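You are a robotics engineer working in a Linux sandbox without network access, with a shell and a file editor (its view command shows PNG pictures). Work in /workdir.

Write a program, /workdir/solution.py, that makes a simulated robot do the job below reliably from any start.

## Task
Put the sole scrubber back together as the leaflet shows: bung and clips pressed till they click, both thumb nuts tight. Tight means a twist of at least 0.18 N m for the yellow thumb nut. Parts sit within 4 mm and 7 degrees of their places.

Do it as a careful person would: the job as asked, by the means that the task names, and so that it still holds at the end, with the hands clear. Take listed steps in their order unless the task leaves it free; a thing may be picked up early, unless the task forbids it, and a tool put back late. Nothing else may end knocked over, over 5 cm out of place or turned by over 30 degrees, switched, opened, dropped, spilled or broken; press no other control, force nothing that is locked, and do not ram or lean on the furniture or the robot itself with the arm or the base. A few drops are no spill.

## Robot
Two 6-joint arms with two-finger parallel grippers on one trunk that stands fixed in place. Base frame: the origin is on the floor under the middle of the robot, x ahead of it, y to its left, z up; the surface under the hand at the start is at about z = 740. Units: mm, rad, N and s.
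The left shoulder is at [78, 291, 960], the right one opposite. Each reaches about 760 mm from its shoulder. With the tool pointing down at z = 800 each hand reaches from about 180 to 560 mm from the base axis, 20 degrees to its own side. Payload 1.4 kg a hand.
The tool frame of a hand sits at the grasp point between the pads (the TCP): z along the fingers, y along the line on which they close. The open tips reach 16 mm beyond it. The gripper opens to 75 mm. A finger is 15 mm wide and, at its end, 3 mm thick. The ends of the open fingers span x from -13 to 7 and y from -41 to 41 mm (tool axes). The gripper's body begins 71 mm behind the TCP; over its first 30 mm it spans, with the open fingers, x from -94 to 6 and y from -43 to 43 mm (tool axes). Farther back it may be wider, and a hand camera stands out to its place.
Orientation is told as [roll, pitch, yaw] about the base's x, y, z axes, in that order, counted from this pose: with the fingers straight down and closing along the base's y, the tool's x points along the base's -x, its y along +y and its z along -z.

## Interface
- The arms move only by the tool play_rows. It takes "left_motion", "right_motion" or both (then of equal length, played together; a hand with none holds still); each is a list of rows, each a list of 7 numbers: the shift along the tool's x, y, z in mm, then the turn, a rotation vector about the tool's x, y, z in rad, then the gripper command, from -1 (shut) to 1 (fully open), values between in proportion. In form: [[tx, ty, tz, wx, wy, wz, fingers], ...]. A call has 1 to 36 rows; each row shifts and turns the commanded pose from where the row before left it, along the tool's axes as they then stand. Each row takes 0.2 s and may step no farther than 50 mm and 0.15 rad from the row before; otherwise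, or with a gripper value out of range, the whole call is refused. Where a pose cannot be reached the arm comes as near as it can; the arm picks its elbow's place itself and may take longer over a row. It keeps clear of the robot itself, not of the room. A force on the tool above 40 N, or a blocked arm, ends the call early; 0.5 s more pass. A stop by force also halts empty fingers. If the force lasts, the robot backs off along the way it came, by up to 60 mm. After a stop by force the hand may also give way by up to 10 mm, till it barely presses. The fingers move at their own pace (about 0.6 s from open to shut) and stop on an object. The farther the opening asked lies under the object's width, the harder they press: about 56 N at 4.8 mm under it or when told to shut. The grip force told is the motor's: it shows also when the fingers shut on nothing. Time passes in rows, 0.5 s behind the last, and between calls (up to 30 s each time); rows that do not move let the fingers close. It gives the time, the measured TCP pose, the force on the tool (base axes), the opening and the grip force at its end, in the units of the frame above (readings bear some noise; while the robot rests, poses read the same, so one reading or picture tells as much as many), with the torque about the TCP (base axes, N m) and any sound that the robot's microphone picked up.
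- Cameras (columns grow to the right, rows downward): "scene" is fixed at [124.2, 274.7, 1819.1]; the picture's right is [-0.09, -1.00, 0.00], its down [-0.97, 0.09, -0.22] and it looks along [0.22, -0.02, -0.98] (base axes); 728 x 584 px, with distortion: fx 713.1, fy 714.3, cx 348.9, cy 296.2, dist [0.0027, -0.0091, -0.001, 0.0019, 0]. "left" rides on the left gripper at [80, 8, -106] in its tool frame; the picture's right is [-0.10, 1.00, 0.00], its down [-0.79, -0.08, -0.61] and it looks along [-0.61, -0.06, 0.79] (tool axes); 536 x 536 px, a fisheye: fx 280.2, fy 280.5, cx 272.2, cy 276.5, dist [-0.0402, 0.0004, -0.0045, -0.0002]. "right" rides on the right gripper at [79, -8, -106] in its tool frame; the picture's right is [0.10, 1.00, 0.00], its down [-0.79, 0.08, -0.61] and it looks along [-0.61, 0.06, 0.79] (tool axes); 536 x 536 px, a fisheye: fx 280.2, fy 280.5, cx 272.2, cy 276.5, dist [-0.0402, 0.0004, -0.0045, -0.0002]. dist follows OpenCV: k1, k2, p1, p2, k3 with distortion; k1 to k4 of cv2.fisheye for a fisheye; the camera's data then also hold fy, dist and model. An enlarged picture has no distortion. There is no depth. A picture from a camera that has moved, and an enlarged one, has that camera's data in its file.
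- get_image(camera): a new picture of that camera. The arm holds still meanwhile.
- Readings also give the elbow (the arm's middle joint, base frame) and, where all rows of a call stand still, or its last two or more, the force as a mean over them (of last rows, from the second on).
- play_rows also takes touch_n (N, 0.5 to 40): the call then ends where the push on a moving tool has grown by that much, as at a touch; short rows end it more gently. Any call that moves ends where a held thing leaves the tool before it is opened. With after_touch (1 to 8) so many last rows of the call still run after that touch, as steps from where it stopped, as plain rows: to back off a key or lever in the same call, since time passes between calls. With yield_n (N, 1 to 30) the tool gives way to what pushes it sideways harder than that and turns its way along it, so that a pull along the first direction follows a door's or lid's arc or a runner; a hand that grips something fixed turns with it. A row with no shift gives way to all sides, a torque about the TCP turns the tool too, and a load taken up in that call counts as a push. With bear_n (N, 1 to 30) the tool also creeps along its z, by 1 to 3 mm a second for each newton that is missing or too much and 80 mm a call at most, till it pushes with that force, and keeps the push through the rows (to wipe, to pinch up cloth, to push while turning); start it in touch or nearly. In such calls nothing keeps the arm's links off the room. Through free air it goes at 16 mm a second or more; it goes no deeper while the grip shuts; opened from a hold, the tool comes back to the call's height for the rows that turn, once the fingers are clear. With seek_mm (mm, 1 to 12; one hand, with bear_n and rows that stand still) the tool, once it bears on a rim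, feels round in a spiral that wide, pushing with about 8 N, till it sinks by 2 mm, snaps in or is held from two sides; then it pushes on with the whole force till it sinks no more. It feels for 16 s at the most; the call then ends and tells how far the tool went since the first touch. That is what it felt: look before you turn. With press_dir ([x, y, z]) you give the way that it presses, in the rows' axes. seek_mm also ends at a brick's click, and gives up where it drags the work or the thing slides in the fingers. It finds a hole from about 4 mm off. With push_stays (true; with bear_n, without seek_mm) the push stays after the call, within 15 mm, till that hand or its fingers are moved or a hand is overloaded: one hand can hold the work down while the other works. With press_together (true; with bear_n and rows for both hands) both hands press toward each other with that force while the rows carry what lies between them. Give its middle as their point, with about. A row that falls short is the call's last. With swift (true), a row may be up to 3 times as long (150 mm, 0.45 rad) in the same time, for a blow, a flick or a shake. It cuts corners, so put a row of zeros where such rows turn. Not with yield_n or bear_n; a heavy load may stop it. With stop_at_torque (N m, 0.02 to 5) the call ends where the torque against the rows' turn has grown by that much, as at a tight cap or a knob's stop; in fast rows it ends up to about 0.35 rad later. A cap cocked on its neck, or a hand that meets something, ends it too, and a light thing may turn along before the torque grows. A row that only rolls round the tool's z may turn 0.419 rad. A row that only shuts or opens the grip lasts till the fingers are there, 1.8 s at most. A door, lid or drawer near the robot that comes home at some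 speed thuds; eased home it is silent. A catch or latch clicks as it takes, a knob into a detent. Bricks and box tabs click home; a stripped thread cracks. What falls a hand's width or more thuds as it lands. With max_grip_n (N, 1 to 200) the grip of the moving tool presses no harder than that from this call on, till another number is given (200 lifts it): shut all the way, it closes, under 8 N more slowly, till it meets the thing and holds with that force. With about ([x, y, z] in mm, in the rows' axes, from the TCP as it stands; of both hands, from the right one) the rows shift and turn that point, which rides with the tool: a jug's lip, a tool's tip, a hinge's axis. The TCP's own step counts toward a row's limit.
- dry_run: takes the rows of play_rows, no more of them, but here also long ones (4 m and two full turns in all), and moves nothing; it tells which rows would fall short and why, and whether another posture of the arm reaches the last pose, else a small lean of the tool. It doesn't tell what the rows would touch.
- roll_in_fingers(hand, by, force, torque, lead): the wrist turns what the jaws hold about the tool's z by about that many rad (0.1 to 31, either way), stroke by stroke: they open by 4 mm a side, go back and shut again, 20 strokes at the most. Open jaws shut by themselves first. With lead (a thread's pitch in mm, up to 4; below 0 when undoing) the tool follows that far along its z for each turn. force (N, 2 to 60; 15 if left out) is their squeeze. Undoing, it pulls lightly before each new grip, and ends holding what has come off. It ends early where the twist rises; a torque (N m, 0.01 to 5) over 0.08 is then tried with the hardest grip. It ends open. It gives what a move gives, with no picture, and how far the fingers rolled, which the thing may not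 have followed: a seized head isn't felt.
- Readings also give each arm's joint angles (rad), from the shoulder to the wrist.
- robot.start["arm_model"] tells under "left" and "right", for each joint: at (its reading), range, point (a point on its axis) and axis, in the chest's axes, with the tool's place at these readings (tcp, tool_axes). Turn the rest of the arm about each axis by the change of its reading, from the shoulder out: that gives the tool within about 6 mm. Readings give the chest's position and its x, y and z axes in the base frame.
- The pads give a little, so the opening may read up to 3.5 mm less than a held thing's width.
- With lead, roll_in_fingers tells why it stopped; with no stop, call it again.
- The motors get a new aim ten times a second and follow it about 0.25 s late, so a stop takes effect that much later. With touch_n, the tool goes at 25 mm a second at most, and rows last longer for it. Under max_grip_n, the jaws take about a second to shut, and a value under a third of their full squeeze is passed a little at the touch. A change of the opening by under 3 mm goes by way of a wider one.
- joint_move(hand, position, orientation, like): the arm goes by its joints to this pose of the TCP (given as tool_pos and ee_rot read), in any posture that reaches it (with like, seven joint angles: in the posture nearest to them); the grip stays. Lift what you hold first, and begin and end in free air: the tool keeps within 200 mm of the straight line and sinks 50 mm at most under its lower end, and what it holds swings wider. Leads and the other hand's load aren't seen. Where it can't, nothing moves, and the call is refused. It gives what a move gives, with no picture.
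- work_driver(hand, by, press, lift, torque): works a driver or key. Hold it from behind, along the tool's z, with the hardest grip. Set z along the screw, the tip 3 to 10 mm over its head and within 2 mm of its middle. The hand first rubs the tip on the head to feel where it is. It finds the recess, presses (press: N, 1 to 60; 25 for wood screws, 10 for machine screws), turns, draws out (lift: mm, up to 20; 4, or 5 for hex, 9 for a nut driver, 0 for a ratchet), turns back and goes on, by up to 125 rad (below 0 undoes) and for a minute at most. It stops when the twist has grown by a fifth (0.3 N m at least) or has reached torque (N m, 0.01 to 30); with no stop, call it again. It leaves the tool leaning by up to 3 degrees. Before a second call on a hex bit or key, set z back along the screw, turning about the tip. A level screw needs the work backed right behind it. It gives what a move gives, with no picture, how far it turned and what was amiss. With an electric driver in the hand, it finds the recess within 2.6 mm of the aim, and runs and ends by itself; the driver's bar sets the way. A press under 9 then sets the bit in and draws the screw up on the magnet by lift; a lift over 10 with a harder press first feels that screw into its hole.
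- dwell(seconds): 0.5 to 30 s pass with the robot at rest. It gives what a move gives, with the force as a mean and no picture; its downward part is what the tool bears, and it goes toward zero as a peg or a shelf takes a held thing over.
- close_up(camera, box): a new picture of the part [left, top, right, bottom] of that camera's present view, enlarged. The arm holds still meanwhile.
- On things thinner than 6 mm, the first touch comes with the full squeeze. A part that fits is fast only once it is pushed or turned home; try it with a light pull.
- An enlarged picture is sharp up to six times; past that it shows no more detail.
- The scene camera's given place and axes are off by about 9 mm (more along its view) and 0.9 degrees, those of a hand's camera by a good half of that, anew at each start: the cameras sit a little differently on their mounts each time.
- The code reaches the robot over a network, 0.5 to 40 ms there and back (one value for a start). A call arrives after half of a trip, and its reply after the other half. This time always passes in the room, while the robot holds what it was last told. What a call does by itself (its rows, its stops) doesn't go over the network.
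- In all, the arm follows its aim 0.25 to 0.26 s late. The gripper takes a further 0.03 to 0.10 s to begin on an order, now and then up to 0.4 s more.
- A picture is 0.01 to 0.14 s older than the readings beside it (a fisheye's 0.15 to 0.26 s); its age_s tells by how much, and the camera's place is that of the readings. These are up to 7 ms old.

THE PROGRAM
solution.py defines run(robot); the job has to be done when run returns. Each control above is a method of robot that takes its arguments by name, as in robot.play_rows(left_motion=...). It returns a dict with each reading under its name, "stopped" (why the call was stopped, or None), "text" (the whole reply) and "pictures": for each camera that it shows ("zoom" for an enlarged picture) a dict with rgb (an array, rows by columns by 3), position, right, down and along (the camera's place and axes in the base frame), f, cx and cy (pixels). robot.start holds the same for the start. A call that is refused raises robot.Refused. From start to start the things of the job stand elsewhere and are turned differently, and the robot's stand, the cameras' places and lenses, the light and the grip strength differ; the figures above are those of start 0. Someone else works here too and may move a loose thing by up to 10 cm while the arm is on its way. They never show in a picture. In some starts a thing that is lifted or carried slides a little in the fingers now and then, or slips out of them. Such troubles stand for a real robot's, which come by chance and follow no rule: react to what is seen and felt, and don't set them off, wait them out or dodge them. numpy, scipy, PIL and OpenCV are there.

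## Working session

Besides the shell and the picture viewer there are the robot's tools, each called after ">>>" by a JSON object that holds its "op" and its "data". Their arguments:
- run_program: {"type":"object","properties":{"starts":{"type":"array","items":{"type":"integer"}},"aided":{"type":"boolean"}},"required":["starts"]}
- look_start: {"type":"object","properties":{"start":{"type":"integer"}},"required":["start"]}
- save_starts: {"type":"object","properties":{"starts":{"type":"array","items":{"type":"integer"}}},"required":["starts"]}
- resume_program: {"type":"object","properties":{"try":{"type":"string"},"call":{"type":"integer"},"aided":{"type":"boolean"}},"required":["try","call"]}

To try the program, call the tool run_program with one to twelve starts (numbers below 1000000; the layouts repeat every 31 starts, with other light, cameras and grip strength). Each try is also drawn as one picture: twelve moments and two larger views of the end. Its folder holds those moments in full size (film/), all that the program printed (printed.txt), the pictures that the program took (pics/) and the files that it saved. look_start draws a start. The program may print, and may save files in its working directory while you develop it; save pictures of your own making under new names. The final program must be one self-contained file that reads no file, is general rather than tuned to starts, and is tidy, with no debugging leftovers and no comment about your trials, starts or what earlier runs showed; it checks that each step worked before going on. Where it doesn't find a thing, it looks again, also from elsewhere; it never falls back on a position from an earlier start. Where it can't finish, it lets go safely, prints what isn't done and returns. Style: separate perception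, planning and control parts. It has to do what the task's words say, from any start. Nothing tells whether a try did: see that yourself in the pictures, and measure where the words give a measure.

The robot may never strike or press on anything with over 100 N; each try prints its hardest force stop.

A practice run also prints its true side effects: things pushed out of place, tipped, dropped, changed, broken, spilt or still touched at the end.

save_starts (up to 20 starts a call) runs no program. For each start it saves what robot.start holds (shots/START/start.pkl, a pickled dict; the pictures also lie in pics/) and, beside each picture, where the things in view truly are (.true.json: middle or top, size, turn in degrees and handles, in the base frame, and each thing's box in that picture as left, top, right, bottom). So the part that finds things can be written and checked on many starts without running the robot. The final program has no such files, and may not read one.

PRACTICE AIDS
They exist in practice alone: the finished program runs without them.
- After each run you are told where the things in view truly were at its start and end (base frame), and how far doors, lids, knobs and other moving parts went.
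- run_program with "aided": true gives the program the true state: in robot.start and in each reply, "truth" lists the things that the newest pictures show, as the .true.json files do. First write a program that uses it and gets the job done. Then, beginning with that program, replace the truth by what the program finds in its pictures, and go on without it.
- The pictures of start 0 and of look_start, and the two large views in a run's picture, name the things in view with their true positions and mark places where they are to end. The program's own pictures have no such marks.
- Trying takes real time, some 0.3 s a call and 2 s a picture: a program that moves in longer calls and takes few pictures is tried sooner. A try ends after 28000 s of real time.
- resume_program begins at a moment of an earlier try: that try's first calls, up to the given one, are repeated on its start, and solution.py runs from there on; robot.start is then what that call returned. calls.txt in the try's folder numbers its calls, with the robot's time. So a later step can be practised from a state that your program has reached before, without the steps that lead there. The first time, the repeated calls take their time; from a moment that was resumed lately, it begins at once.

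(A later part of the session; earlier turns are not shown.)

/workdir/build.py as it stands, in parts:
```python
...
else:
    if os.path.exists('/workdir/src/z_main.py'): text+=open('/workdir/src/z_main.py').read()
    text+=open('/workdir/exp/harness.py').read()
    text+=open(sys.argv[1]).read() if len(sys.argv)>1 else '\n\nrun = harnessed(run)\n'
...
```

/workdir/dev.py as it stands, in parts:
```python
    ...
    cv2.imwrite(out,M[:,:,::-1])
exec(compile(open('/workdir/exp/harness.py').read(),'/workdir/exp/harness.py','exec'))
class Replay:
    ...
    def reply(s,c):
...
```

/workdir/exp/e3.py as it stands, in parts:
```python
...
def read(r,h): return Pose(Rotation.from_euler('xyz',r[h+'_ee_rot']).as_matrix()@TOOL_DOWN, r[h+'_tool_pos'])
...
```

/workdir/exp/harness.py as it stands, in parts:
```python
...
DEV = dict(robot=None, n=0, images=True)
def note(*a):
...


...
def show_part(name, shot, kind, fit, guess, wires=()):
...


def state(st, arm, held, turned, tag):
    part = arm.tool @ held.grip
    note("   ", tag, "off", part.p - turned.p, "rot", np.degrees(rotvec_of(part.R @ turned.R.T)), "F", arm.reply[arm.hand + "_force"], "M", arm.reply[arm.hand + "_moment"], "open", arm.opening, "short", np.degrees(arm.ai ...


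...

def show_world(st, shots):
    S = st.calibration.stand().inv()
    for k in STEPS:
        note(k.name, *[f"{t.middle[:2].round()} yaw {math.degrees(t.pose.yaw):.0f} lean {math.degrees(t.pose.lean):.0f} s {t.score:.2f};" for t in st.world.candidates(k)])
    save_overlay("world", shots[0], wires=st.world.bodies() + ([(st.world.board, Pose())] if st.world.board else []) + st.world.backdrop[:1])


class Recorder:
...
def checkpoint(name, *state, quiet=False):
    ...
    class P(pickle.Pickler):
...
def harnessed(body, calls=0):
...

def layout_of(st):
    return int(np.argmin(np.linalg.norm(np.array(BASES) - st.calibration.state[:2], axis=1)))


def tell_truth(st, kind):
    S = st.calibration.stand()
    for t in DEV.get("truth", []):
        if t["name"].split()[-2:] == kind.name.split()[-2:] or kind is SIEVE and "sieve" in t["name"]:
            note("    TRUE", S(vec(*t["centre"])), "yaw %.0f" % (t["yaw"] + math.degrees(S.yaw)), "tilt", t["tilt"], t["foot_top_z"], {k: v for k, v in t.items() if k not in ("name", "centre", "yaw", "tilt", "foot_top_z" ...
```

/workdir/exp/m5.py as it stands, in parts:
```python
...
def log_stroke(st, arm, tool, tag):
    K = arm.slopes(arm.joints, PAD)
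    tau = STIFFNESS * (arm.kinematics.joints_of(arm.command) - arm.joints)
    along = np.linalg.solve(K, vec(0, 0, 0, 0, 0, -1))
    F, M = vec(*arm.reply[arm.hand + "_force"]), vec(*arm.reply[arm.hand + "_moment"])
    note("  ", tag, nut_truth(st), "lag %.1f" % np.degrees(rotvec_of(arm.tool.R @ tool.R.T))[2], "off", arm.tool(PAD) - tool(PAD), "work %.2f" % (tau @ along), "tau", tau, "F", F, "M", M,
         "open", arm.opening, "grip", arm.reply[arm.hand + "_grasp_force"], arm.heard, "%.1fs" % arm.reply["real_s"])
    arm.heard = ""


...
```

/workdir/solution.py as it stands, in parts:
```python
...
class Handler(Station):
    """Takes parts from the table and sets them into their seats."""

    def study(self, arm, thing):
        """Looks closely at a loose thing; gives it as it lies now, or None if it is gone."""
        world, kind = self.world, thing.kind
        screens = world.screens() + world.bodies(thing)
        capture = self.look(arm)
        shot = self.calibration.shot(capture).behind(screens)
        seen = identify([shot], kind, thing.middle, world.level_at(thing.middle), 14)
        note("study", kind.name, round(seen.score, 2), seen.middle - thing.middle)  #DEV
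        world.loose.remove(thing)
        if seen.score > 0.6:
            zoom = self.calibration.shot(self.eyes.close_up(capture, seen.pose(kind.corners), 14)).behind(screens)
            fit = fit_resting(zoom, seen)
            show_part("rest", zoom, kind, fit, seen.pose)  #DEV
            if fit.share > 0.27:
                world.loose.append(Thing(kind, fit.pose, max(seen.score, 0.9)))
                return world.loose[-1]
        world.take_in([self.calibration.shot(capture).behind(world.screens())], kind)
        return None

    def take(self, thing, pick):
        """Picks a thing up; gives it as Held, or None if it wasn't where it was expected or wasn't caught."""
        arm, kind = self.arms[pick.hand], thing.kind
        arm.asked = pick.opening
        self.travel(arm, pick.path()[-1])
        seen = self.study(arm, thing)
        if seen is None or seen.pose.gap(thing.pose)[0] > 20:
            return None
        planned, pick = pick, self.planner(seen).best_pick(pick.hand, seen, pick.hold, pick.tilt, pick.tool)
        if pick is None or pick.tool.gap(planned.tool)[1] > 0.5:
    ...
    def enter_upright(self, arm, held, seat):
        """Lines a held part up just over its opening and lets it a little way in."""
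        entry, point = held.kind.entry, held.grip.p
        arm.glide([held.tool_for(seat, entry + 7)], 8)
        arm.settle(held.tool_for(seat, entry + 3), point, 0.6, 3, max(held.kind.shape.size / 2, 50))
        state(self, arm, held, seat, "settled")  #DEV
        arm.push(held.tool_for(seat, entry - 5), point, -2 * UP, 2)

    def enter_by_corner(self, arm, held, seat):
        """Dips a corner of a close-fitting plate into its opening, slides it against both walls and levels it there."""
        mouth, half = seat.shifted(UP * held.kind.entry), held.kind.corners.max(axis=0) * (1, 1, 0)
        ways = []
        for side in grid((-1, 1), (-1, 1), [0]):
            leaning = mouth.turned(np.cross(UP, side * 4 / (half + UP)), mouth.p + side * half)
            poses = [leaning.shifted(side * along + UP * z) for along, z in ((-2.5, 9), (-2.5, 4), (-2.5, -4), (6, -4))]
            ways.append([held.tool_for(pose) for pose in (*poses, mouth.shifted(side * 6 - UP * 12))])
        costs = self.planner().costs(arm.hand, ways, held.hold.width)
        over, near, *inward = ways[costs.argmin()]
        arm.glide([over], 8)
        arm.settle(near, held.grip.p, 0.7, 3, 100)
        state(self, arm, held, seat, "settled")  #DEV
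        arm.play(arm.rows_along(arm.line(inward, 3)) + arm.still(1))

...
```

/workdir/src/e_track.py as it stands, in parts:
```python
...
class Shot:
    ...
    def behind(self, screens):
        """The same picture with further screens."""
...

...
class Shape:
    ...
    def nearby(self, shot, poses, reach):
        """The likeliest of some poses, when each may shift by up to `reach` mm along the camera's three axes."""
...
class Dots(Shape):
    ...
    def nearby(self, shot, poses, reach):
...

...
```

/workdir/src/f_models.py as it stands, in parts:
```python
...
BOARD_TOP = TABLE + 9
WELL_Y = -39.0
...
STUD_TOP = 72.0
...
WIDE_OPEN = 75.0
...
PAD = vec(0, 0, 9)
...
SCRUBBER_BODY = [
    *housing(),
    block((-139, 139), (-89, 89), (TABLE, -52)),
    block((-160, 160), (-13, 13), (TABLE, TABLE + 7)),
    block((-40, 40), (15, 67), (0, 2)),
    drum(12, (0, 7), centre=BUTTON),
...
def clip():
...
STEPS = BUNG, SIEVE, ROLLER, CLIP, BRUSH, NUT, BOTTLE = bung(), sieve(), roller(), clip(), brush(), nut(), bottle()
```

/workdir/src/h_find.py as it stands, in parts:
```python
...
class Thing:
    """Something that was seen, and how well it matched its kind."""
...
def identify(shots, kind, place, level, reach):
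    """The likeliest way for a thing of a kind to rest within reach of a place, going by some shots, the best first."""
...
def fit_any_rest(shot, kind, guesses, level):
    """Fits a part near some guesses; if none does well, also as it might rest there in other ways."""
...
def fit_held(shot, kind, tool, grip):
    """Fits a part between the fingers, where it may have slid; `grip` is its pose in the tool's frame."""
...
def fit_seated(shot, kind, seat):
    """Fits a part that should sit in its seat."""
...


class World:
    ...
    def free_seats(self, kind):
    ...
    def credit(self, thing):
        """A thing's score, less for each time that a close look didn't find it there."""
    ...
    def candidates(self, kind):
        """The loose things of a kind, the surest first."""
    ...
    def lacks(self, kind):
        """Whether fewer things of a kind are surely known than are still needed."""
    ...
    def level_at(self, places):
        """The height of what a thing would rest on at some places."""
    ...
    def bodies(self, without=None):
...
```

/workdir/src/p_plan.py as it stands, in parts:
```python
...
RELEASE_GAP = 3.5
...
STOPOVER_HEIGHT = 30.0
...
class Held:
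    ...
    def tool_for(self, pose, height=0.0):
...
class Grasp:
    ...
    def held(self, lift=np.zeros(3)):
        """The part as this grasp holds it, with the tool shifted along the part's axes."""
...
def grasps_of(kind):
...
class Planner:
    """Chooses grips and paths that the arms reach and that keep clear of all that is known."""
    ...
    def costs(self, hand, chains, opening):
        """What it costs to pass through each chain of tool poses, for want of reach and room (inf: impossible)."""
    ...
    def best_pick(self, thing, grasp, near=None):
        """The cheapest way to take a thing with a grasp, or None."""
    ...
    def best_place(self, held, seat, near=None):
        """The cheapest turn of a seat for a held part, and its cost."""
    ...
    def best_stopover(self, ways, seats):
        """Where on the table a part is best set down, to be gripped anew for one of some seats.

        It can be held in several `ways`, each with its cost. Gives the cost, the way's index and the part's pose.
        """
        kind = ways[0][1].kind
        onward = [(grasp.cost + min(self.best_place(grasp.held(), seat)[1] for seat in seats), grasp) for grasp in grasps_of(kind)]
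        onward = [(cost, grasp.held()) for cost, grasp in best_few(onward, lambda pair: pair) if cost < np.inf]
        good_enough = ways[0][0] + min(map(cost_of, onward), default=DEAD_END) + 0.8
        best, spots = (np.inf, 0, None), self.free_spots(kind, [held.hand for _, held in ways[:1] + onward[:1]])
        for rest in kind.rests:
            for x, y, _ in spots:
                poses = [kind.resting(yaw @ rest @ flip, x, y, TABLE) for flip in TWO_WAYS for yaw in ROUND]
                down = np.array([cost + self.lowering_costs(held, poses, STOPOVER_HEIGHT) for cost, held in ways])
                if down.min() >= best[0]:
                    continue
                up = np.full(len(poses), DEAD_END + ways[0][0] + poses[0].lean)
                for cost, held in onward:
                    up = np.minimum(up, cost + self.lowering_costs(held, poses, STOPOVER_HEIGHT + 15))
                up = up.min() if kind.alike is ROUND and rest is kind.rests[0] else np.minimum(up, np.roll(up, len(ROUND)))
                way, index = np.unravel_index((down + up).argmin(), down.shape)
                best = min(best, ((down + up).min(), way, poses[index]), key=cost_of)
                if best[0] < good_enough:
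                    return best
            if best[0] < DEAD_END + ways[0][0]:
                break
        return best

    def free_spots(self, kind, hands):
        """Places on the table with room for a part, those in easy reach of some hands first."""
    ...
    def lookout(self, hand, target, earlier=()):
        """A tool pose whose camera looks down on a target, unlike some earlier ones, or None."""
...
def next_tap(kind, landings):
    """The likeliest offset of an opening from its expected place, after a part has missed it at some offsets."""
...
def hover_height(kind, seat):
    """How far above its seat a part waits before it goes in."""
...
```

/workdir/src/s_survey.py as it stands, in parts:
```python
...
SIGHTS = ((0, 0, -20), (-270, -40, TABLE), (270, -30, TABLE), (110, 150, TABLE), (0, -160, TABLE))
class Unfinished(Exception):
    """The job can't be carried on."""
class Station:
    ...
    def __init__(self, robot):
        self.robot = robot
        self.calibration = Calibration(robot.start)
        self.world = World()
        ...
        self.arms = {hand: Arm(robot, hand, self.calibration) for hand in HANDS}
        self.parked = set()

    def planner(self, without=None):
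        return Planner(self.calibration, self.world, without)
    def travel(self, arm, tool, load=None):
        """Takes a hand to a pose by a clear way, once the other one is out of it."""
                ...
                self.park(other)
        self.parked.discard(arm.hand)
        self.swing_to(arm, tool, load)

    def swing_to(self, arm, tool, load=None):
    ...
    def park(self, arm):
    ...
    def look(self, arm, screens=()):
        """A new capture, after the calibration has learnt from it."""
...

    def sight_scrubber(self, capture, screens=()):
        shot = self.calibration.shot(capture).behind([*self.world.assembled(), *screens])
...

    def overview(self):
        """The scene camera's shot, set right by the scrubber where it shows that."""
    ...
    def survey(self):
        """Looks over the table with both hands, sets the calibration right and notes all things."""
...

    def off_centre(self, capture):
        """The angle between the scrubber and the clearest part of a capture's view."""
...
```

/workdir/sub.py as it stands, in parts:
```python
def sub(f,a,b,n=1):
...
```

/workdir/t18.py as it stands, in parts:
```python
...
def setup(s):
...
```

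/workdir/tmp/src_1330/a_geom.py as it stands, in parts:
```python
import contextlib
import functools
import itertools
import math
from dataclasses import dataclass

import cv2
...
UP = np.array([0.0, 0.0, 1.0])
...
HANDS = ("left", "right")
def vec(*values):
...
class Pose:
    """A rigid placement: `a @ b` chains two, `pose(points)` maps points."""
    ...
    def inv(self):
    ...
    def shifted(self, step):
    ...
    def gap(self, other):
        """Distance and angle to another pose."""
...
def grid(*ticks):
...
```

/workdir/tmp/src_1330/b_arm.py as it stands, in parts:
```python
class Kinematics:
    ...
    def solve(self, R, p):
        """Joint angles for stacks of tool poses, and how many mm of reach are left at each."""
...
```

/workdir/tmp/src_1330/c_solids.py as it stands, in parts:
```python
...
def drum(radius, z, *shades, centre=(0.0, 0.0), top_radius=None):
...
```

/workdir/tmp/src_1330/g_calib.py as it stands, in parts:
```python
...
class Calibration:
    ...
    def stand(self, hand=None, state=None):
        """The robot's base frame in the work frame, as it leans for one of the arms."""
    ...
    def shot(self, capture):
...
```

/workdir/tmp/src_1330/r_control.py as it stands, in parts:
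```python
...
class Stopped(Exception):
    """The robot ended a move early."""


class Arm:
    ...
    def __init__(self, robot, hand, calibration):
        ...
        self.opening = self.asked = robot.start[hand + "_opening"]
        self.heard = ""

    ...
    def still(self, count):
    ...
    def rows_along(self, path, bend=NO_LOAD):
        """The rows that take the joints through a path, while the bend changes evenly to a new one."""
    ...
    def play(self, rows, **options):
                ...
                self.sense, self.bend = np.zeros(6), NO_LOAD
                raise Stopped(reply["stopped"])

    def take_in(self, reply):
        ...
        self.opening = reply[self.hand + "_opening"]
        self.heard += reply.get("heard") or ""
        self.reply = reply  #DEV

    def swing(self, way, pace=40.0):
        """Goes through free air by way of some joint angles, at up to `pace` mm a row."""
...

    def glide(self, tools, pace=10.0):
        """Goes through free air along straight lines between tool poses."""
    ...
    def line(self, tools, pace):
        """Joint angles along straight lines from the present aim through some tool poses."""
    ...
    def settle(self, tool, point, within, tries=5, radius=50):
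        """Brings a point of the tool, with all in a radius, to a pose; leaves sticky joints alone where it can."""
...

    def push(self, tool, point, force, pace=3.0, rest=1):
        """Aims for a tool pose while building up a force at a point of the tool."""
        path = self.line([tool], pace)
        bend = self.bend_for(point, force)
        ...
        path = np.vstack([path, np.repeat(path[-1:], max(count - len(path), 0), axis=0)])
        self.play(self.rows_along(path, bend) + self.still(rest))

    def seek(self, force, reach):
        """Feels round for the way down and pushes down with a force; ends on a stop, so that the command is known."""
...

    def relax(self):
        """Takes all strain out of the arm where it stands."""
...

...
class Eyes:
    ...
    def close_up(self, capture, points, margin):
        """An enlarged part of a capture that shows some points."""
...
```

```bash
cd /workdir; cat > src/t_handle.py <<'E'


# =============================================================================
# Control: taking and setting parts
# =============================================================================

TAPS_PER_LOOK = 4
CLICK_FORCES = (26, 32)
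CLIP_INSET = 1.0


class Handler(Station):
    """Takes parts from the table and sets them into their seats."""

    def study(self, arm, thing):
        """Looks closely at a loose thing; gives it as it lies now, or None if it is gone."""
        world, kind = self.world, thing.kind
        screens = world.screens() + world.bodies(thing)
        capture = self.look(arm)
        level = max(world.level_at(thing.middle), thing.pose(kind.corners)[:, 2].min() - 4)
        seen = identify([self.calibration.shot(capture).behind(screens)], kind, thing.middle, level, 14)
        note("study", kind.name, round(seen.score, 2), seen.middle - thing.middle)  #DEV
        world.loose.remove(thing)
        if seen.score > 0.6:
            zoom = self.zoom(capture, seen.pose(kind.corners)).behind(screens)
            fit = fit_any_rest(zoom, kind, [seen.pose, thing.pose], level)
            show_part("rest", zoom, kind, fit, seen.pose)  #DEV
            if fit.share > 0.27:
                world.loose.append(Thing(kind, fit.pose, max(seen.score, 0.9)))
                return world.loose[-1]
        world.doubted.append(thing)
        world.take_in([self.calibration.shot(capture).behind(world.screens())], kind)
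        return None

    def take(self, thing, pick):
        """Picks a thing up; gives it as Held, or None if it wasn't where it was expected or wasn't caught."""
        arm = self.arms[pick.grasp.hand]
        arm.asked = pick.opening
        self.travel(arm, pick.path()[-1])
        seen = self.study(arm, thing)
        if seen is None or np.linalg.norm(seen.middle - thing.middle) > 20:
            return None
        planned, pick = pick, self.planner(seen).best_pick(seen, pick.grasp, pick.tool)
        if pick is None or pick.tool.gap(planned.tool)[1] > 0.5:
            return None
        on, above, top = pick.path()
        arm.asked = pick.opening
        arm.glide([top, above])
        arm.settle(above, PAD, 1.2, tries=2)
        arm.glide([on], 5)
        arm.settle(on, PAD, 1.2, tries=2)
        note("at part", on.inv()(arm.tool.p), np.degrees(on.gap(arm.tool)[1]).round(2))  #DEV
        grip = arm.tool.inv() @ on @ pick.held.grip
        if on.gap(arm.tool)[0] < 4:
            arm.grip(0)
            note("gripped", arm.opening, "of", pick.held.width, on.inv()(arm.tool.p), arm.reply[arm.hand + "_grasp_force"])  #DEV
        if not -5 < arm.opening - pick.held.width < 2:
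            arm.grip(pick.opening)
            arm.relax()
            arm.glide([above, top])
            return None
        self.world.loose.remove(seen)
        self.held = dataclasses.replace(pick.held, grip=grip.shifted((0, -grip(seen.kind.middle)[1], 0)))
        arm.relax()
        arm.glide([above, top])
        return self.held

    def inspect(self, held):
        """Looks at the scrubber and at the held part, and tells how far that part lay from where it was thought to."""
        arm, kind = self.arms[held.hand], held.kind
        capture = self.look(arm, [(kind.body, arm.tool @ held.grip)])
        expected = arm.tool @ held.grip
        zoom = self.zoom(capture, expected(kind.corners)).behind(self.world.screens())
        fit = fit_held(zoom, kind, arm.tool, held.grip)
        show_part("held", zoom, kind, fit, expected, [(SCRUBBER_BODY + [drum(7.4, (-53, -52), centre=(0, WELL_Y))], Pose())])  #DEV
        if fit.share < 0.2:
            return 0.0
        held.grip = arm.tool.inv() @ fit.pose
        distance, angle = kind.gap(expected, fit.pose)
        return distance + 100 * angle

    def bring(self, held, seat):
        """Carries a part over a seat and sees how it lies; gives the seat as it is best turned for that, or None."""
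        arm, kind, hover = self.arms[held.hand], held.kind, None
        for _ in range(3):
            turned, cost = self.planner().best_place(held, seat, hover)
            if cost == np.inf:
                return None
            hover = held.tool_for(turned, hover_height(kind, seat))
            self.travel(arm, hover, held.grip(kind.skin))
            if self.inspect(held) < 12:
                return turned
        return None

    def offset(self, held, seat):
        return self.arms[held.hand].tool(held.grip.p) - seat.p

    def enter_upright(self, held, aim):
        """Lines a held part up just over its opening and lets it a little way in."""
        arm, kind = self.arms[held.hand], held.kind
        if kind is CLIP:
            aim = aim.shifted((-CLIP_INSET * np.sign(aim.p[0]), 0, 0))
        arm.glide([held.tool_for(aim, kind.entry + 7)], 8)
        arm.settle(held.tool_for(aim, kind.entry + 3.5), held.grip.p, 0.6, 3, max(kind.shape.size / 2, 50))
        state(self, arm, held, aim, "settled")  #DEV
        arm.feel_along([held.tool_for(aim, min(kind.entry - 8, kind.inside - 4))], 2.5)

    def enter_by_corner(self, held, aim):
        """Dips a corner of a close-fitting plate into its opening, slides it against both walls and levels it there."""
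        arm, mouth, half = self.arms[held.hand], aim.shifted(UP * held.kind.entry), held.kind.corners.max(axis=0) * (1, 1, 0)
        ways = []
        for side in grid((-1, 1), (-1, 1), [0]):
            leaning = mouth.turned(np.cross(UP, side * 4 / (half + UP)), mouth.p + side * half)
            poses = [leaning.shifted(side * along + UP * z) for along, z in ((-2.5, 9), (-2.5, 4), (-2.5, -4), (6, -4))]
            ways.append([held.tool_for(pose) for pose in (*poses, mouth.shifted(side * 6 - UP * 12))])
        over, near, *inward = ways[self.planner().costs(arm.hand, ways, held.width).argmin()]
        arm.glide([over], 8)
        arm.settle(near, held.grip.p, 0.7, 3, 100)
        state(self, arm, held, aim, "settled")  #DEV
        arm.feel_along(inward, 3)

    def press_home(self, held, seat):
        """Presses a part that is in its opening down, and tells whether it went home."""
        arm, kind = self.arms[held.hand], held.kind
        arm.sounds.clear()
        arm.push(held.tool_for(seat), held.grip.p, -3 * UP)
        state(self, arm, held, seat, "lowered")  #DEV
        for force in CLICK_FORCES if kind.clicks else (10,):
            if arm.latched() if kind.clicks else self.offset(held, seat)[2] < 3:
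                break
            arm.push(held.tool_for(seat), held.grip.p, -force * UP)
            state(self, arm, held, seat, f"pressed {force}")  #DEV
            if self.offset(held, seat)[2] > 3.5:
                break
        arm.relax()
        state(self, arm, held, seat, "relaxed")  #DEV
        return arm.latched() if kind.clicks else self.offset(held, seat)[2] < 5

    def set_in(self, held, seat, landings):
        """Feels for a seat's opening and takes a part home; notes where it landed in vain, and tells whether it is home."""
        arm, kind = self.arms[held.hand], held.kind
        for _ in range(TAPS_PER_LOOK):
            aim = seat.shifted(next_tap(kind, landings))
            (self.enter_by_corner if kind is SIEVE else self.enter_upright)(held, aim)
            state(self, arm, held, seat, "entered")  #DEV
            landing = self.offset(held, seat)
            if landing[2] < kind.inside and self.press_home(held, seat):
                return True
            landings.append(aim.p - seat.p if kind in (SIEVE, CLIP) else landing)
            arm.relax()
            arm.feel_along([arm.tool.shifted(UP * (kind.entry + 8 - self.offset(held, seat)[2]))], 6)
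            if landing[2] < kind.inside < kind.entry:
                break
        arm.glide([held.tool_for(seat, hover_height(kind, seat))])
        return False

    def let_go(self, held, rise):
        arm = self.arms[held.hand]
        arm.relax()
        arm.grip(min(held.width + 2 * RELEASE_GAP, WIDE_OPEN))
        self.held = None
        arm.glide([arm.tool.shifted(UP * rise)])

    def set_down(self, held, pose):
        """Sets a held part down on the table."""
        arm, kind = self.arms[held.hand], held.kind
        self.travel(arm, held.tool_for(pose, STOPOVER_HEIGHT), held.grip(kind.skin))
        self.inspect(held)
        arm.glide([held.tool_for(pose, 10)])
        arm.settle(held.tool_for(pose, 6), held.grip.p, 1.5, tries=2)
        arm.feel_along([held.tool_for(pose, -5)], 2.5)
        state(self, arm, held, pose, "set down")  #DEV
        self.world.loose.append(Thing(kind, pose, 1.0))
        self.let_go(held, STOPOVER_HEIGHT + 10)

    def view_seated(self, arm, kind, seat):
        """A fit of a part that should sit in a seat, from where the hand stands."""
        capture = self.look(arm, [(kind.body, seat)])
        others = [(solids, pose) for solids, pose in self.world.screens() if solids is not kind.body]
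        zoom = self.zoom(capture, seat(kind.corners)).behind(others)
        fit = fit_seated(zoom, kind, seat)
        show_part("done", zoom, kind, fit, seat)  #DEV
        tell_truth(self, kind)  #DEV
        return fit
E
cat > src/z_main.py <<'E'


# =============================================================================
# The job
# =============================================================================

ATTEMPTS = 16
LOOKS_PER_GRIP = 3


class Job(Handler):
    """Puts the parts in, one after the other, and copes with what goes wrong."""

    def mount(self, kind):
        """Gets one more part of a kind into a seat, and gives that seat."""
        done, stalled = len(self.world.seated), None
        for _ in range(ATTEMPTS):
            try:
                if stalled:
                    self.recover(stalled)
                stalled = None
                if len(self.world.seated) == done:
                    self.advance(kind)
                if len(self.world.seated) > done:
                    return self.world.seated[-1][1]
            except Stopped as stop:
                stalled = stop.arm
        raise Unfinished(f"the {kind.name} would not go into its place")

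    def advance(self, kind):
        """Takes a part, unless one is held, and brings it to its seat or to a stopover."""
        if not self.held:
            thing, pick, self.goal = self.choose(kind)
            if not self.take(thing, pick):
                return
        if self.goal in kind.seats:
            self.fit_in(self.held, self.goal)
        else:
            self.set_down(self.held, self.goal)

    def choose(self, kind):
        """The thing to take next, how to take it and where to; what lies on the scrubber comes first."""
        world, seats = self.world, self.world.free_seats(kind)
        for thorough in (False, True):
            if thorough or world.lacks(kind):
                self.search_for(kind, thorough)
            options = []
            for thing in world.candidates(kind)[:len(seats)]:
                cost, pick, goal = self.planner(thing).choose(thing, seats)
                note("PLAN", kind.name, thing.middle, "cost %.1f" % cost, pick and (pick.grasp.hand, round(math.degrees(pick.grasp.tilt)), pick.opening, pick.grasp.hold.tips), goal and goal.p)  #DEV
                cost += 20 * (world.level_at(thing.middle) <= BOARD_TOP) + 40 * (world.credit(thing) < 0.7)
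                options += [(cost, thing, pick, goal)] if pick else []
            if options:
                return min(options, key=cost_of)[1:]
        raise Unfinished(f"no {kind.name} was found where a hand can take it")

    def fit_in(self, held, seat):
        """Sets a held part into a seat and lets it go; failing that, makes a place on the table its goal."""
        landings = []
        for _ in range(LOOKS_PER_GRIP):
            grip, turned = held.grip, self.bring(held, seat)
            checkpoint("hover", self)  #DEV
            if turned is None:
                break
            if grip.gap(held.grip)[0] > 1.5:
                landings.clear()
            if self.set_in(held, turned, landings):
                self.world.seated.append((held.kind, seat))
                self.let_go(held, hover_height(held.kind, seat))
                self.confirm(self.arms[held.hand], held.kind, turned)
                return
        self.goal = self.planner().best_stopover([(0.0, held)], self.world.free_seats(held.kind))[2] or seat

    def confirm(self, arm, kind, seat):
        """Looks whether the part that was set in last sits right, and counts it as loose again if it doesn't."""
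        fit = self.view_seated(arm, kind, seat)
        if fit.share < 0.25 and self.look_from_above(seat(kind.middle)):
            fit = self.view_seated(self.busy, kind, seat)
        distance, angle = kind.gap(seat, fit.pose)
        if fit.share > 0.45 and (distance > 4 or angle > math.radians(7)):
            self.world.seated.pop()
            self.world.loose.append(Thing(kind, fit.pose, 1.0))
        elif fit.share < 0.2 and not kind.clicks:
            self.world.seated.pop()
            self.last_seen = seat.p

    def recover(self, arm):
        """Gets a hand clear after a stop, and notes it if its part has slipped out."""
        note("RECOVER", arm.hand, arm.opening, arm.tool.p)  #DEV
        if self.held:
            arm.grip(0)
        if self.held and arm.opening < 0.5 * self.held.width:
            self.last_seen, self.held = arm.tool(self.held.grip.p), None
        if not self.held:
            arm.grip(min(arm.opening + 2 * RELEASE_GAP, WIDE_OPEN))
        arm.glide([arm.tool.shifted(UP * np.clip(STUD_TOP + 30 - arm.tool.p[2], 0, 40))])

    def finish(self):
        """Sets down whatever is still held, and takes the hands clear."""
        for _ in range(3):
            try:
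                if self.held:
                    pose = self.planner().best_stopover([(0.0, self.held)], self.held.kind.seats)[2]
                    self.set_down(self.held, pose) if pose else self.let_go(self.held, 0)
                for arm in self.arms.values():
                    self.park(arm)
                return
            except Stopped as stop:
                with contextlib.suppress(Stopped):
                    self.recover(stop.arm)


def run(robot):
    job, remaining = Job(robot), [kind for kind in STEPS for _ in kind.seats]
    try:
        job.survey()
        while remaining:
            checkpoint("step", job, remaining)  #DEV
            seat = job.mount(remaining[0])
            if remaining[0] is NUT:
                job.tighten(seat)
            remaining.pop(0)
    except (Unfinished, Stopped, robot.Refused) as trouble:
        print(f"Stopped early: {trouble}. Not done: {', '.join(kind.name for kind in remaining)}.")
    job.finish()
E
python3 - <<'E'
from sub import sub
sub('src/a_geom.py','import contextlib\n','import contextlib\nimport dataclasses\n')
f='src/r_control.py'
s=open(f).read()
a=s.index('    def seek(self'); b=s.index('    def relax(self')
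s=s[:a]+s[b:]
open(f,'w').write(s)
sub(f,'''    """The robot ended a move early."""
''','''    """The robot ended an arm's move early."""

    def __init__(self, arm, why):
        super().__init__(why)
        self.arm = arm
''')
sub(f,'raise Stopped(reply["stopped"])','raise Stopped(self, reply["stopped"])')
sub(f,'self.heard = ""','self.sounds = []')
sub(f,'self.heard += reply.get("heard") or ""','self.sounds += re.findall(r"[a-z]+", str(reply.get("heard") or ""))')
sub('src/a_geom.py','import math\n','import math\nimport re\n')
sub(f,'''    def swing(self, way, pace=40.0):''','''    def latched(self):
        """Whether a catch was heard to take, and not to let go since."""
        return [sound for sound in self.sounds if sound in ("snap", "pop")][-1:] == ["snap"]

    def swing(self, way, pace=40.0):''')
sub(f,'''    def push(self, tool, point, force, pace=3.0, rest=1):
        """Aims for a tool pose while building up a force at a point of the tool."""
        path = self.line([tool], pace)''','''    def feel_along(self, tools, pace):
        """Aims along straight lines between tool poses, and gives way to whatever it meets."""
        self.play(self.rows_along(self.line(tools, pace)) + self.still(1))

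    def push(self, tool, point, force):
        """Aims for a tool pose while building up a force at a point of the tool."""
        path = self.line([tool], 5)''')
sub(f,'self.play(self.rows_along(path, bend) + self.still(rest))','self.play(self.rows_along(path, bend) + self.still(1))')
f='src/s_survey.py'
sub(f,'''        self.parked = set()
''','''        self.parked = set()
        self.busy = self.held = self.goal = self.last_seen = None
''')
sub(f,'''        self.parked.discard(arm.hand)
''','''        self.parked.discard(arm.hand)
        self.busy = arm
''')
sub(f,'''    def sight_scrubber(self''','''    def zoom(self, capture, points):
        return self.calibration.shot(self.eyes.close_up(capture, points, 20))

    def sight_scrubber(self''')
sub(f,'''    def off_centre(self''','''    def look_from_above(self, place, earlier=()):
        """Takes a hand to where its camera looks down on a place, the busy one if it can; gives the tool's pose or None."""
        planner = self.planner()
        for arm in sorted(self.arms.values(), key=lambda arm: arm is not self.busy):
            tool = planner.lookout(arm.hand, place, earlier)
            if tool:
                arm.asked = WIDE_OPEN
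                self.travel(arm, tool)
                return tool
        return None

    def search_for(self, kind, thorough):
        """Looks for things of a kind, first round where one was last seen, until none is lacking or else everywhere."""
        world, places, earlier = self.world, [vec(*sight) for sight in SIGHTS], []
        if self.last_seen is not None:
            places = [self.last_seen + step for step in vec((0, 0, 0), (0, 0, 0), (90, 0, 0), (-90, 0, 0))] + places
        for count, place in enumerate(places):
            if count == 2:
                for arm in self.arms.values():
                    self.park(arm)
                world.take_in([self.overview().behind(world.screens())], kind)
            if not thorough and not world.lacks(kind):
                return
            tool = self.look_from_above(vec(*place[:2], world.level_at(place)), earlier)
            if tool:
                earlier.append(tool)
                capture = self.look(self.busy)
                world.take_in([self.calibration.shot(capture).behind(world.screens())], kind)
                show_world(self, [self.calibration.shot(capture)], [kind])  #DEV

    def off_centre(self''')
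sub('src/t_handle.py','''        world.doubted.append(thing)
''','''        world.doubted.append(thing)
        self.last_seen = thing.middle
''')
sub('exp/harness.py','''def show_world(st, shots):
    S = st.calibration.stand().inv()
    for k in STEPS:''','''def show_world(st, shots, kinds=STEPS):
    for k in kinds:''')
sub('exp/harness.py','np.degrees(arm.aim - arm.joints), arm.heard)','np.degrees(arm.aim - arm.joints), arm.sounds)')
E
export OMP_NUM_THREADS=1; (python3 t18.py $(seq 0 2 30) > tmp/a.txt 2>&1 &  python3 t18.py $(seq 1 2 30) > tmp/b.txt 2>&1 ; wait); sort -n tmp/a.txt tmp/b.txt
```

```text
 0 bu l15 0.1|si l22 1.3|br l15 0.2|cl l7 0.2|cl r30* 3.5>l15 0.1|br l30 1.1|br l22 0.1|nu l22 0.2 Sl17 0.1|nu l15 0.0 Sl17 0.2|bo r22 0.1| 4
 1 bu l15 0.1|si l15 0.1|br l15 0.2|cl r0 3.1>r15 0.1|cl r15 0.2|br r22 0.5|br r38 0.4|nu l15 0.3 Sl17 0.1|nu r30 0.3 Sr17 0.1|bo r15 0.0| 5
 2 bu l15 0.1|si l15 0.1|br l15 0.2|cl l15 0.2|cl l45 0.6|br l22 0.2|br l15 0.0|nu l38 0.3 Sl17 0.1|nu l15 0.0 Sl17 0.1|bo l15 0.0| 2
 3 bu l15 0.1|si l15 0.2|br l15 0.2|cl l30 0.3|cl l22 0.3|br NONE[  8. 176.]|br r30 0.3|nu r30 0.2 Sr17 0.6|nu r45 0.8 Sl17 0.3|bo r15 0.0| 4
 4 bu l15 0.1|si l7 0.2|br l15 0.2|cl NONE[-24. 189.]|cl r15 0.1|br r30 0.2|br r45 0.5|nu r15 0.1 Sr17 0.1|nu l-7 0.7 Sl17 0.1|bo r15 0.1| 3
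 5 bu l15 0.1|si l15 0.1|br l15 0.2|cl r-22 1.8>l15 0.1|cl l22 0.3|br l38 0.3|br r53 0.6|nu l15 0.0 Sl17 0.1|nu l22 0.1 Sl17 0.3|bo l45* 0.9| 4
 6 bu l15 0.1|si l15 0.0|br l7 0.4|cl l15 0.2|cl l30 0.4|br l15* 0.1|br l22 1.7|nu l15 0.1 Sl17 0.2|nu -- Sl17 0.1|bo l15 0.0| 3
 7 bu l15 0.1|si l15 0.1|br l15 0.3|cl l15 0.2|cl l15 0.2|br NONE[ 24. 153.]|br l38 0.4|nu l30 0.2 Sl17 0.3|nu r-15 3.0>l30 0.2 Sl17 0.7|bo r30 0.2| 4
 8 bu l45 2.5>r15 0.1|si l15 0.1|br l15 0.2|cl l15 0.1|cl r53 1.2|br r22 0.1|br r45 0.5|nu l30 0.3 Sl17 0.4|nu r22 0.1 Sr17 0.3|bo r60* 1.1| 5
 9 bu l15 0.1|si l15 0.1|br l15 0.2|cl r15 0.2|cl l53* 5.3>r22 0.4|br r22 0.1|br r45 0.4|nu r22 0.1 Sr17 0.3|nu l7 0.2 Sl17 0.1|bo r53 0.6| 4
10 bu l15 0.1|si l15 0.0|br l15 0.3|cl l22 0.3|cl l15 0.1|br NONE[128. 144.]|br r45 0.4|nu r38 0.4 Sr16 1.1|nu l30 0.3 Sl17 0.6|bo r15 0.0| 3
11 bu l15 0.2|si l15 0.1|br l15 0.2|cl r15 0.1|cl NONE[-24. 119.]|br r22 1.4|br r45 0.4|nu r22 0.1 Sr17 0.4|nu l22 0.1 Sl17 0.4|bo r15 0.0| 5
12 bu l15 0.1|si l15 0.1|br l15 0.2|cl l22 0.3|cl NONE[ 90. 246.]|br l15 0.0|br l38 0.3|nu l15 0.0 Sl17 0.1|nu l22 0.2 Sl17 0.1|bo r15 0.0| 3
13 bu l15 0.1|si NONE[  32. -184.]|br l15 0.2|cl l7 0.6|cl NONE[43. 79.]|br l15 0.0|br l15 0.1|nu l15 0.0 Sl17 0.1|nu l15 0.0 Sl17 0.1|bo l22 0.1| 3
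14 bu l15 0.1|si l15 0.1|br l15 0.2|cl r22 0.3|cl l15 0.2|br l30 0.2|br r45 0.4|nu r38 0.4 Sr16 0.8|nu r15 1.2>l30 0.2 Sl17 0.7|bo r15 0.0| 3
15 bu r38 1.6>r15 0.2|si r15 0.2|br NONE[-173.   -3.]|cl r7 0.1|cl r15 1.8|br r15 0.0|br r-7 1.0|nu r15 0.0 Sr17 0.1|nu NONE[ 207. -157.] Sr17 0.2|bo r15 0.1| 6
16 bu l15 0.1|si l15 0.1|br l15 0.3|cl l30 0.8|cl l22 0.4|br l53 1.1|br l15 0.1|nu l45 0.9 Sl17 0.1|nu l0 0.3 Sl17 0.1|bo l15* 0.3| 5
17 bu l45 1.8>r22 0.4|si l30 0.3|br NONE[-272.   21.]|cl l53 2.9>r22 0.2|cl NONE[127.  40.]|br r15 0.1|br r45 0.5|nu r15 0.1 Sr17 0.1|nu r45 0.5 Sl9 3.6|bo r22 0.1| 5
18 bu l22 0.2|si l22 0.2|br l22 0.5|cl l30 0.4|cl r22 0.2|br r38 0.3|br r53 1.2|nu l38 0.3 Sl16 0.8|nu r38 0.4 Sr16 0.9|bo r15 0.0| 4
19 bu l22 1.8|si r22 0.2|br l22 0.4|cl r15* 4.0>r15 0.2|cl r15 0.2|br r15 0.0|br r30 0.2|nu r15 0.0 Sr17 0.1|nu r30 0.2 Sr15 0.8|bo r30 0.2| 4
20 bu l15 0.1|si NONE[-279. -166.]|br l15 0.2|cl NONE[ 150. -193.]|cl NONE[ -69. -191.]|br l30 0.8|br l22 0.2|nu r30 0.2 Sl17 0.1|nu l15 0.0 Sl17 0.1|bo r15 0.0| 4
21 bu l15 0.1|si l15 0.1|br l15 0.2|cl r7 2.2|cl l7 1.5|br r38 0.3|br l45 0.5|nu l0 0.9 Sl17 0.1|nu l22 0.2 Sl17 0.1|bo l15 0.0| 5
22 bu l38 1.6>l22 0.1|si NONE[-382. -109.]|br NONE[-255.   76.]|cl l0 1.4>r15 0.3|cl r15* 1.5>r15 0.1|br r30 0.3|br r38 0.5|nu r15 0.0 Sr17 0.1|nu r30 0.2 Sr15 1.0|bo r15 0.0| 6
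23 bu l22 0.2|si l22 0.2|br l22 0.3|cl NONE[ 69. 147.]|cl NONE[ 43. 215.]|br r22 0.1|br r53 0.7|nu r22 0.1 Sr17 0.3|nu r38 0.3 Sl17 0.5|bo r15 0.0| 3
24 bu l15 0.1|si l22 0.2|br l15 0.2|cl l15 0.1|cl l22 0.2|br l30 2.8|br r30* 0.3|nu r30 0.2 Sl16 0.6|nu r38 1.6>l30 0.2 Sl17 0.1|bo l45* 3.5| 10
25 bu l15 0.1|si l15 0.1|br l15 0.3|cl l15 0.2|cl NONE[-105.  -91.]|br l30 0.2|br r38 0.3|nu NONE[ 14. 176.] Sl17 0.4|nu r38 0.3 Sr17 0.8|bo r15 0.0| 4
26 bu r38 1.5>r15 0.2|si l45 1.8>r22 0.2|br r22 3.2|cl r15 0.1|cl NONE[-164.   90.]|br r15 0.0|br r22 0.2|nu r15 0.0 Sr17 0.1|nu r45 0.5 Sr17 0.3|bo r15 0.0| 4
27 bu l15 0.1|si l15 0.1|br l22 0.3|cl l15 0.1|cl r53* 2.7>l15 0.1|br l45 0.4|br l22 0.1|nu l30 0.3 Sl17 0.1|nu l15 0.0 Sl17 0.1|bo l22 0.1| 3
28 bu l15 0.1|si l15 0.1|br l15 0.4|cl r45* 2.0>l15 0.1|cl l15 0.2|br r53 0.6|br l45 0.5|nu l22 0.2 Sl17 0.4|nu l38 0.4 Sl14 1.2|bo r30 0.2| 4
29 bu l15 0.1|si l15 0.1|br l15 0.2|cl r15 0.1|cl l15 0.1|br r30 0.2|br r53 0.9|nu l38 0.4 Sl17 0.1|nu r30 0.2 Sl17 0.3|bo r15 0.0| 4
30 bu l15 0.2|si l15 0.1|br l15 0.1|cl r7* 2.0>l15 0.5|cl NONE[ 24. 187.]|br l15 0.2|br r15 0.1|nu r15 0.0 Sr17 0.1|nu r30 0.3 Sl17 0.1|bo r15 0.0| 5
```

```bash
cd /workdir; cat > t44.py <<'E'
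from t18 import *
for s in map(int,sys.argv[1:]):
    cal,w=setup(s)
    for k in STEPS:
        for n in range(len(k.seats)):
            c=w.candidates(k)
            if not c: w.seated.append((k,w.free_seats(k)[0])); continue
            th=c[0]; P=Planner(cal,w,th); cost,pick,goal=P.choose(th,w.free_seats(k))
            if not pick:
                picks=[p for p in (P.best_pick(th,g) for g in grasps_of(k)) if p]
                sl={}
                for h in HANDS:
                    tools=[(g,g.held().tool_for(th.pose@Pose(R))) for g in grasps_of(k) if g.hand==h for R in k.alike]
                    slack=cal.solve(h,[t for _,t in tools])[1]; i=slack.argmax(); sl[h]=(round(slack[i]),round(math.degrees(tools[i][0].tilt)),round(np.linalg.norm((cal.stand()(cal.arms[h].foot)-th.pose.p)[:2])))
                print(s,k.name,th.pose.p.round(),'yaw %.0f'%math.degrees(th.pose.yaw),'picks',[(p.grasp.hand[0],round(math.degrees(p.grasp.tilt)),round(float(p.cost),1)) for p in picks][:6],'spots',len(P.free_spots(k,['left'])),sl,flush=True)
            w.loose.remove(th); w.seated.append((k,goal if goal in k.seats else w.free_seats(k)[0]))
E
export OMP_NUM_THREADS=1; (python3 t44.py 3 4 7 10 11 12 13 15 > tmp/a.txt 2>&1 &  python3 t44.py 17 20 22 23 25 26 30 > tmp/b.txt 2>&1 ; wait); sort -n tmp/a.txt tmp/b.txt
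```

```text
3 side brush [  8. 176. -72.] yaw -171 picks [] spots 30 {'left': (103, 75, 655), 'right': (70, 75, 689)}
4 axle clip [-24. 189. -72.] yaw -150 picks [] spots 29 {'left': (135, 68, 568), 'right': (106, 75, 649)}
7 side brush [ 24. 153. -72.] yaw -161 picks [] spots 25 {'left': (130, 68, 616), 'right': (13, 75, 746)}
10 side brush [128. 144. -72.] yaw -149 picks [] spots 9 {'left': (63, 75, 697), 'right': (104, 75, 653)}
11 axle clip [-24. 119. -72.] yaw 18 picks [] spots 12 {'left': (98, 75, 598), 'right': (113, 68, 628)}
12 axle clip [ 90. 246. -72.] yaw -164 picks [] spots 40 {'left': (98, 75, 622), 'right': (35, 75, 712)}
13 axle clip [ 43.  79. -63.] yaw 75 picks [] spots 24 {'left': (-62, 75, 474), 'right': (-86, 75, 738)}
13 sieve [  32. -184.  -72.] yaw -169 picks [] spots 2 {'left': (147, -15, 211), 'right': (18, 75, 624)}
15 roller brush [-173.   -3.  -48.] yaw -92 picks [] spots 0 {'left': (55, 75, 703), 'right': (165, 15, 522)}
15 thumb nut [ 207. -157.  -72.] yaw 31 picks [] spots 40 {'left': (98, 75, 655), 'right': (134, -30, 138)}
17 axle clip [127.  40. -72.] yaw -153 picks [] spots 40 {'left': (69, 75, 654), 'right': (182, 30, 420)}
17 roller brush [-272.   21.  -41.] yaw 5 picks [] spots 0 {'left': (54, 38, 713), 'right': (-15, 75, 782)}
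20 axle clip [ -69. -191.  -72.] yaw -93 picks [] spots 35 {'left': (130, -38, 145), 'right': (164, 53, 541)}
20 axle clip [ 150. -193.  -72.] yaw -68 picks [] spots 29 {'left': (168, 7, 317), 'right': (177, 7, 330)}
20 sieve [-279. -166.  -72.] yaw -138 picks [('l', -30, 1.9)] spots 0 {'left': (149, -15, 204), 'right': (-34, 75, 751)}
22 roller brush [-255.   76.  -41.] yaw -3 picks [] spots 6 {'left': (73, 38, 693), 'right': (48, 75, 716)}
22 sieve [-382. -109.  -72.] yaw 116 picks [] spots 9 {'left': (-40, 45, 592), 'right': (-72, 75, 803)}
23 axle clip [ 43. 215. -72.] yaw 124 picks [] spots 40 {'left': (5, 75, 735), 'right': (76, 75, 672)}
23 axle clip [ 69. 147. -72.] yaw -7 picks [] spots 40 {'left': (38, 75, 694), 'right': (126, 68, 600)}
25 axle clip [-105.  -91.  -72.] yaw -102 picks [] spots 29 {'left': (174, 15, 380), 'right': (139, 68, 589)}
25 thumb nut [ 14. 176. -72.] yaw 167 picks [] spots 40 {'left': (81, 75, 672), 'right': (49, 75, 706)}
26 axle clip [-164.   90.  -72.] yaw -101 picks [] spots 35 {'left': (-75, 75, 829), 'right': (130, 68, 585)}
30 axle clip [ 24. 187. -72.] yaw -147 picks [] spots 40 {'left': (96, 75, 649), 'right': (131, 68, 597)}
```

```bash
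cd /workdir
python3 - <<'E'
s=open('/workdir/exp/m5.py').read()
a=s.index('def tell_truth') if 'def tell_truth' in s else None
h=open('/workdir/exp/harness.py').read()
print('def tell_truth' in h, 'def layout_of' in h)
E
cat > exp/m6.py <<'E'


def body(robot):
    st = Job(robot)
    st.survey()
    checkpoint("survey", st)
    checkpoint("truth", DEV.get("truth"))


run = harnessed(body)
E
python3 build.py exp/m6.py; python3 -c "import ast;ast.parse(open('solution.py').read())"
```

```text
True True
```

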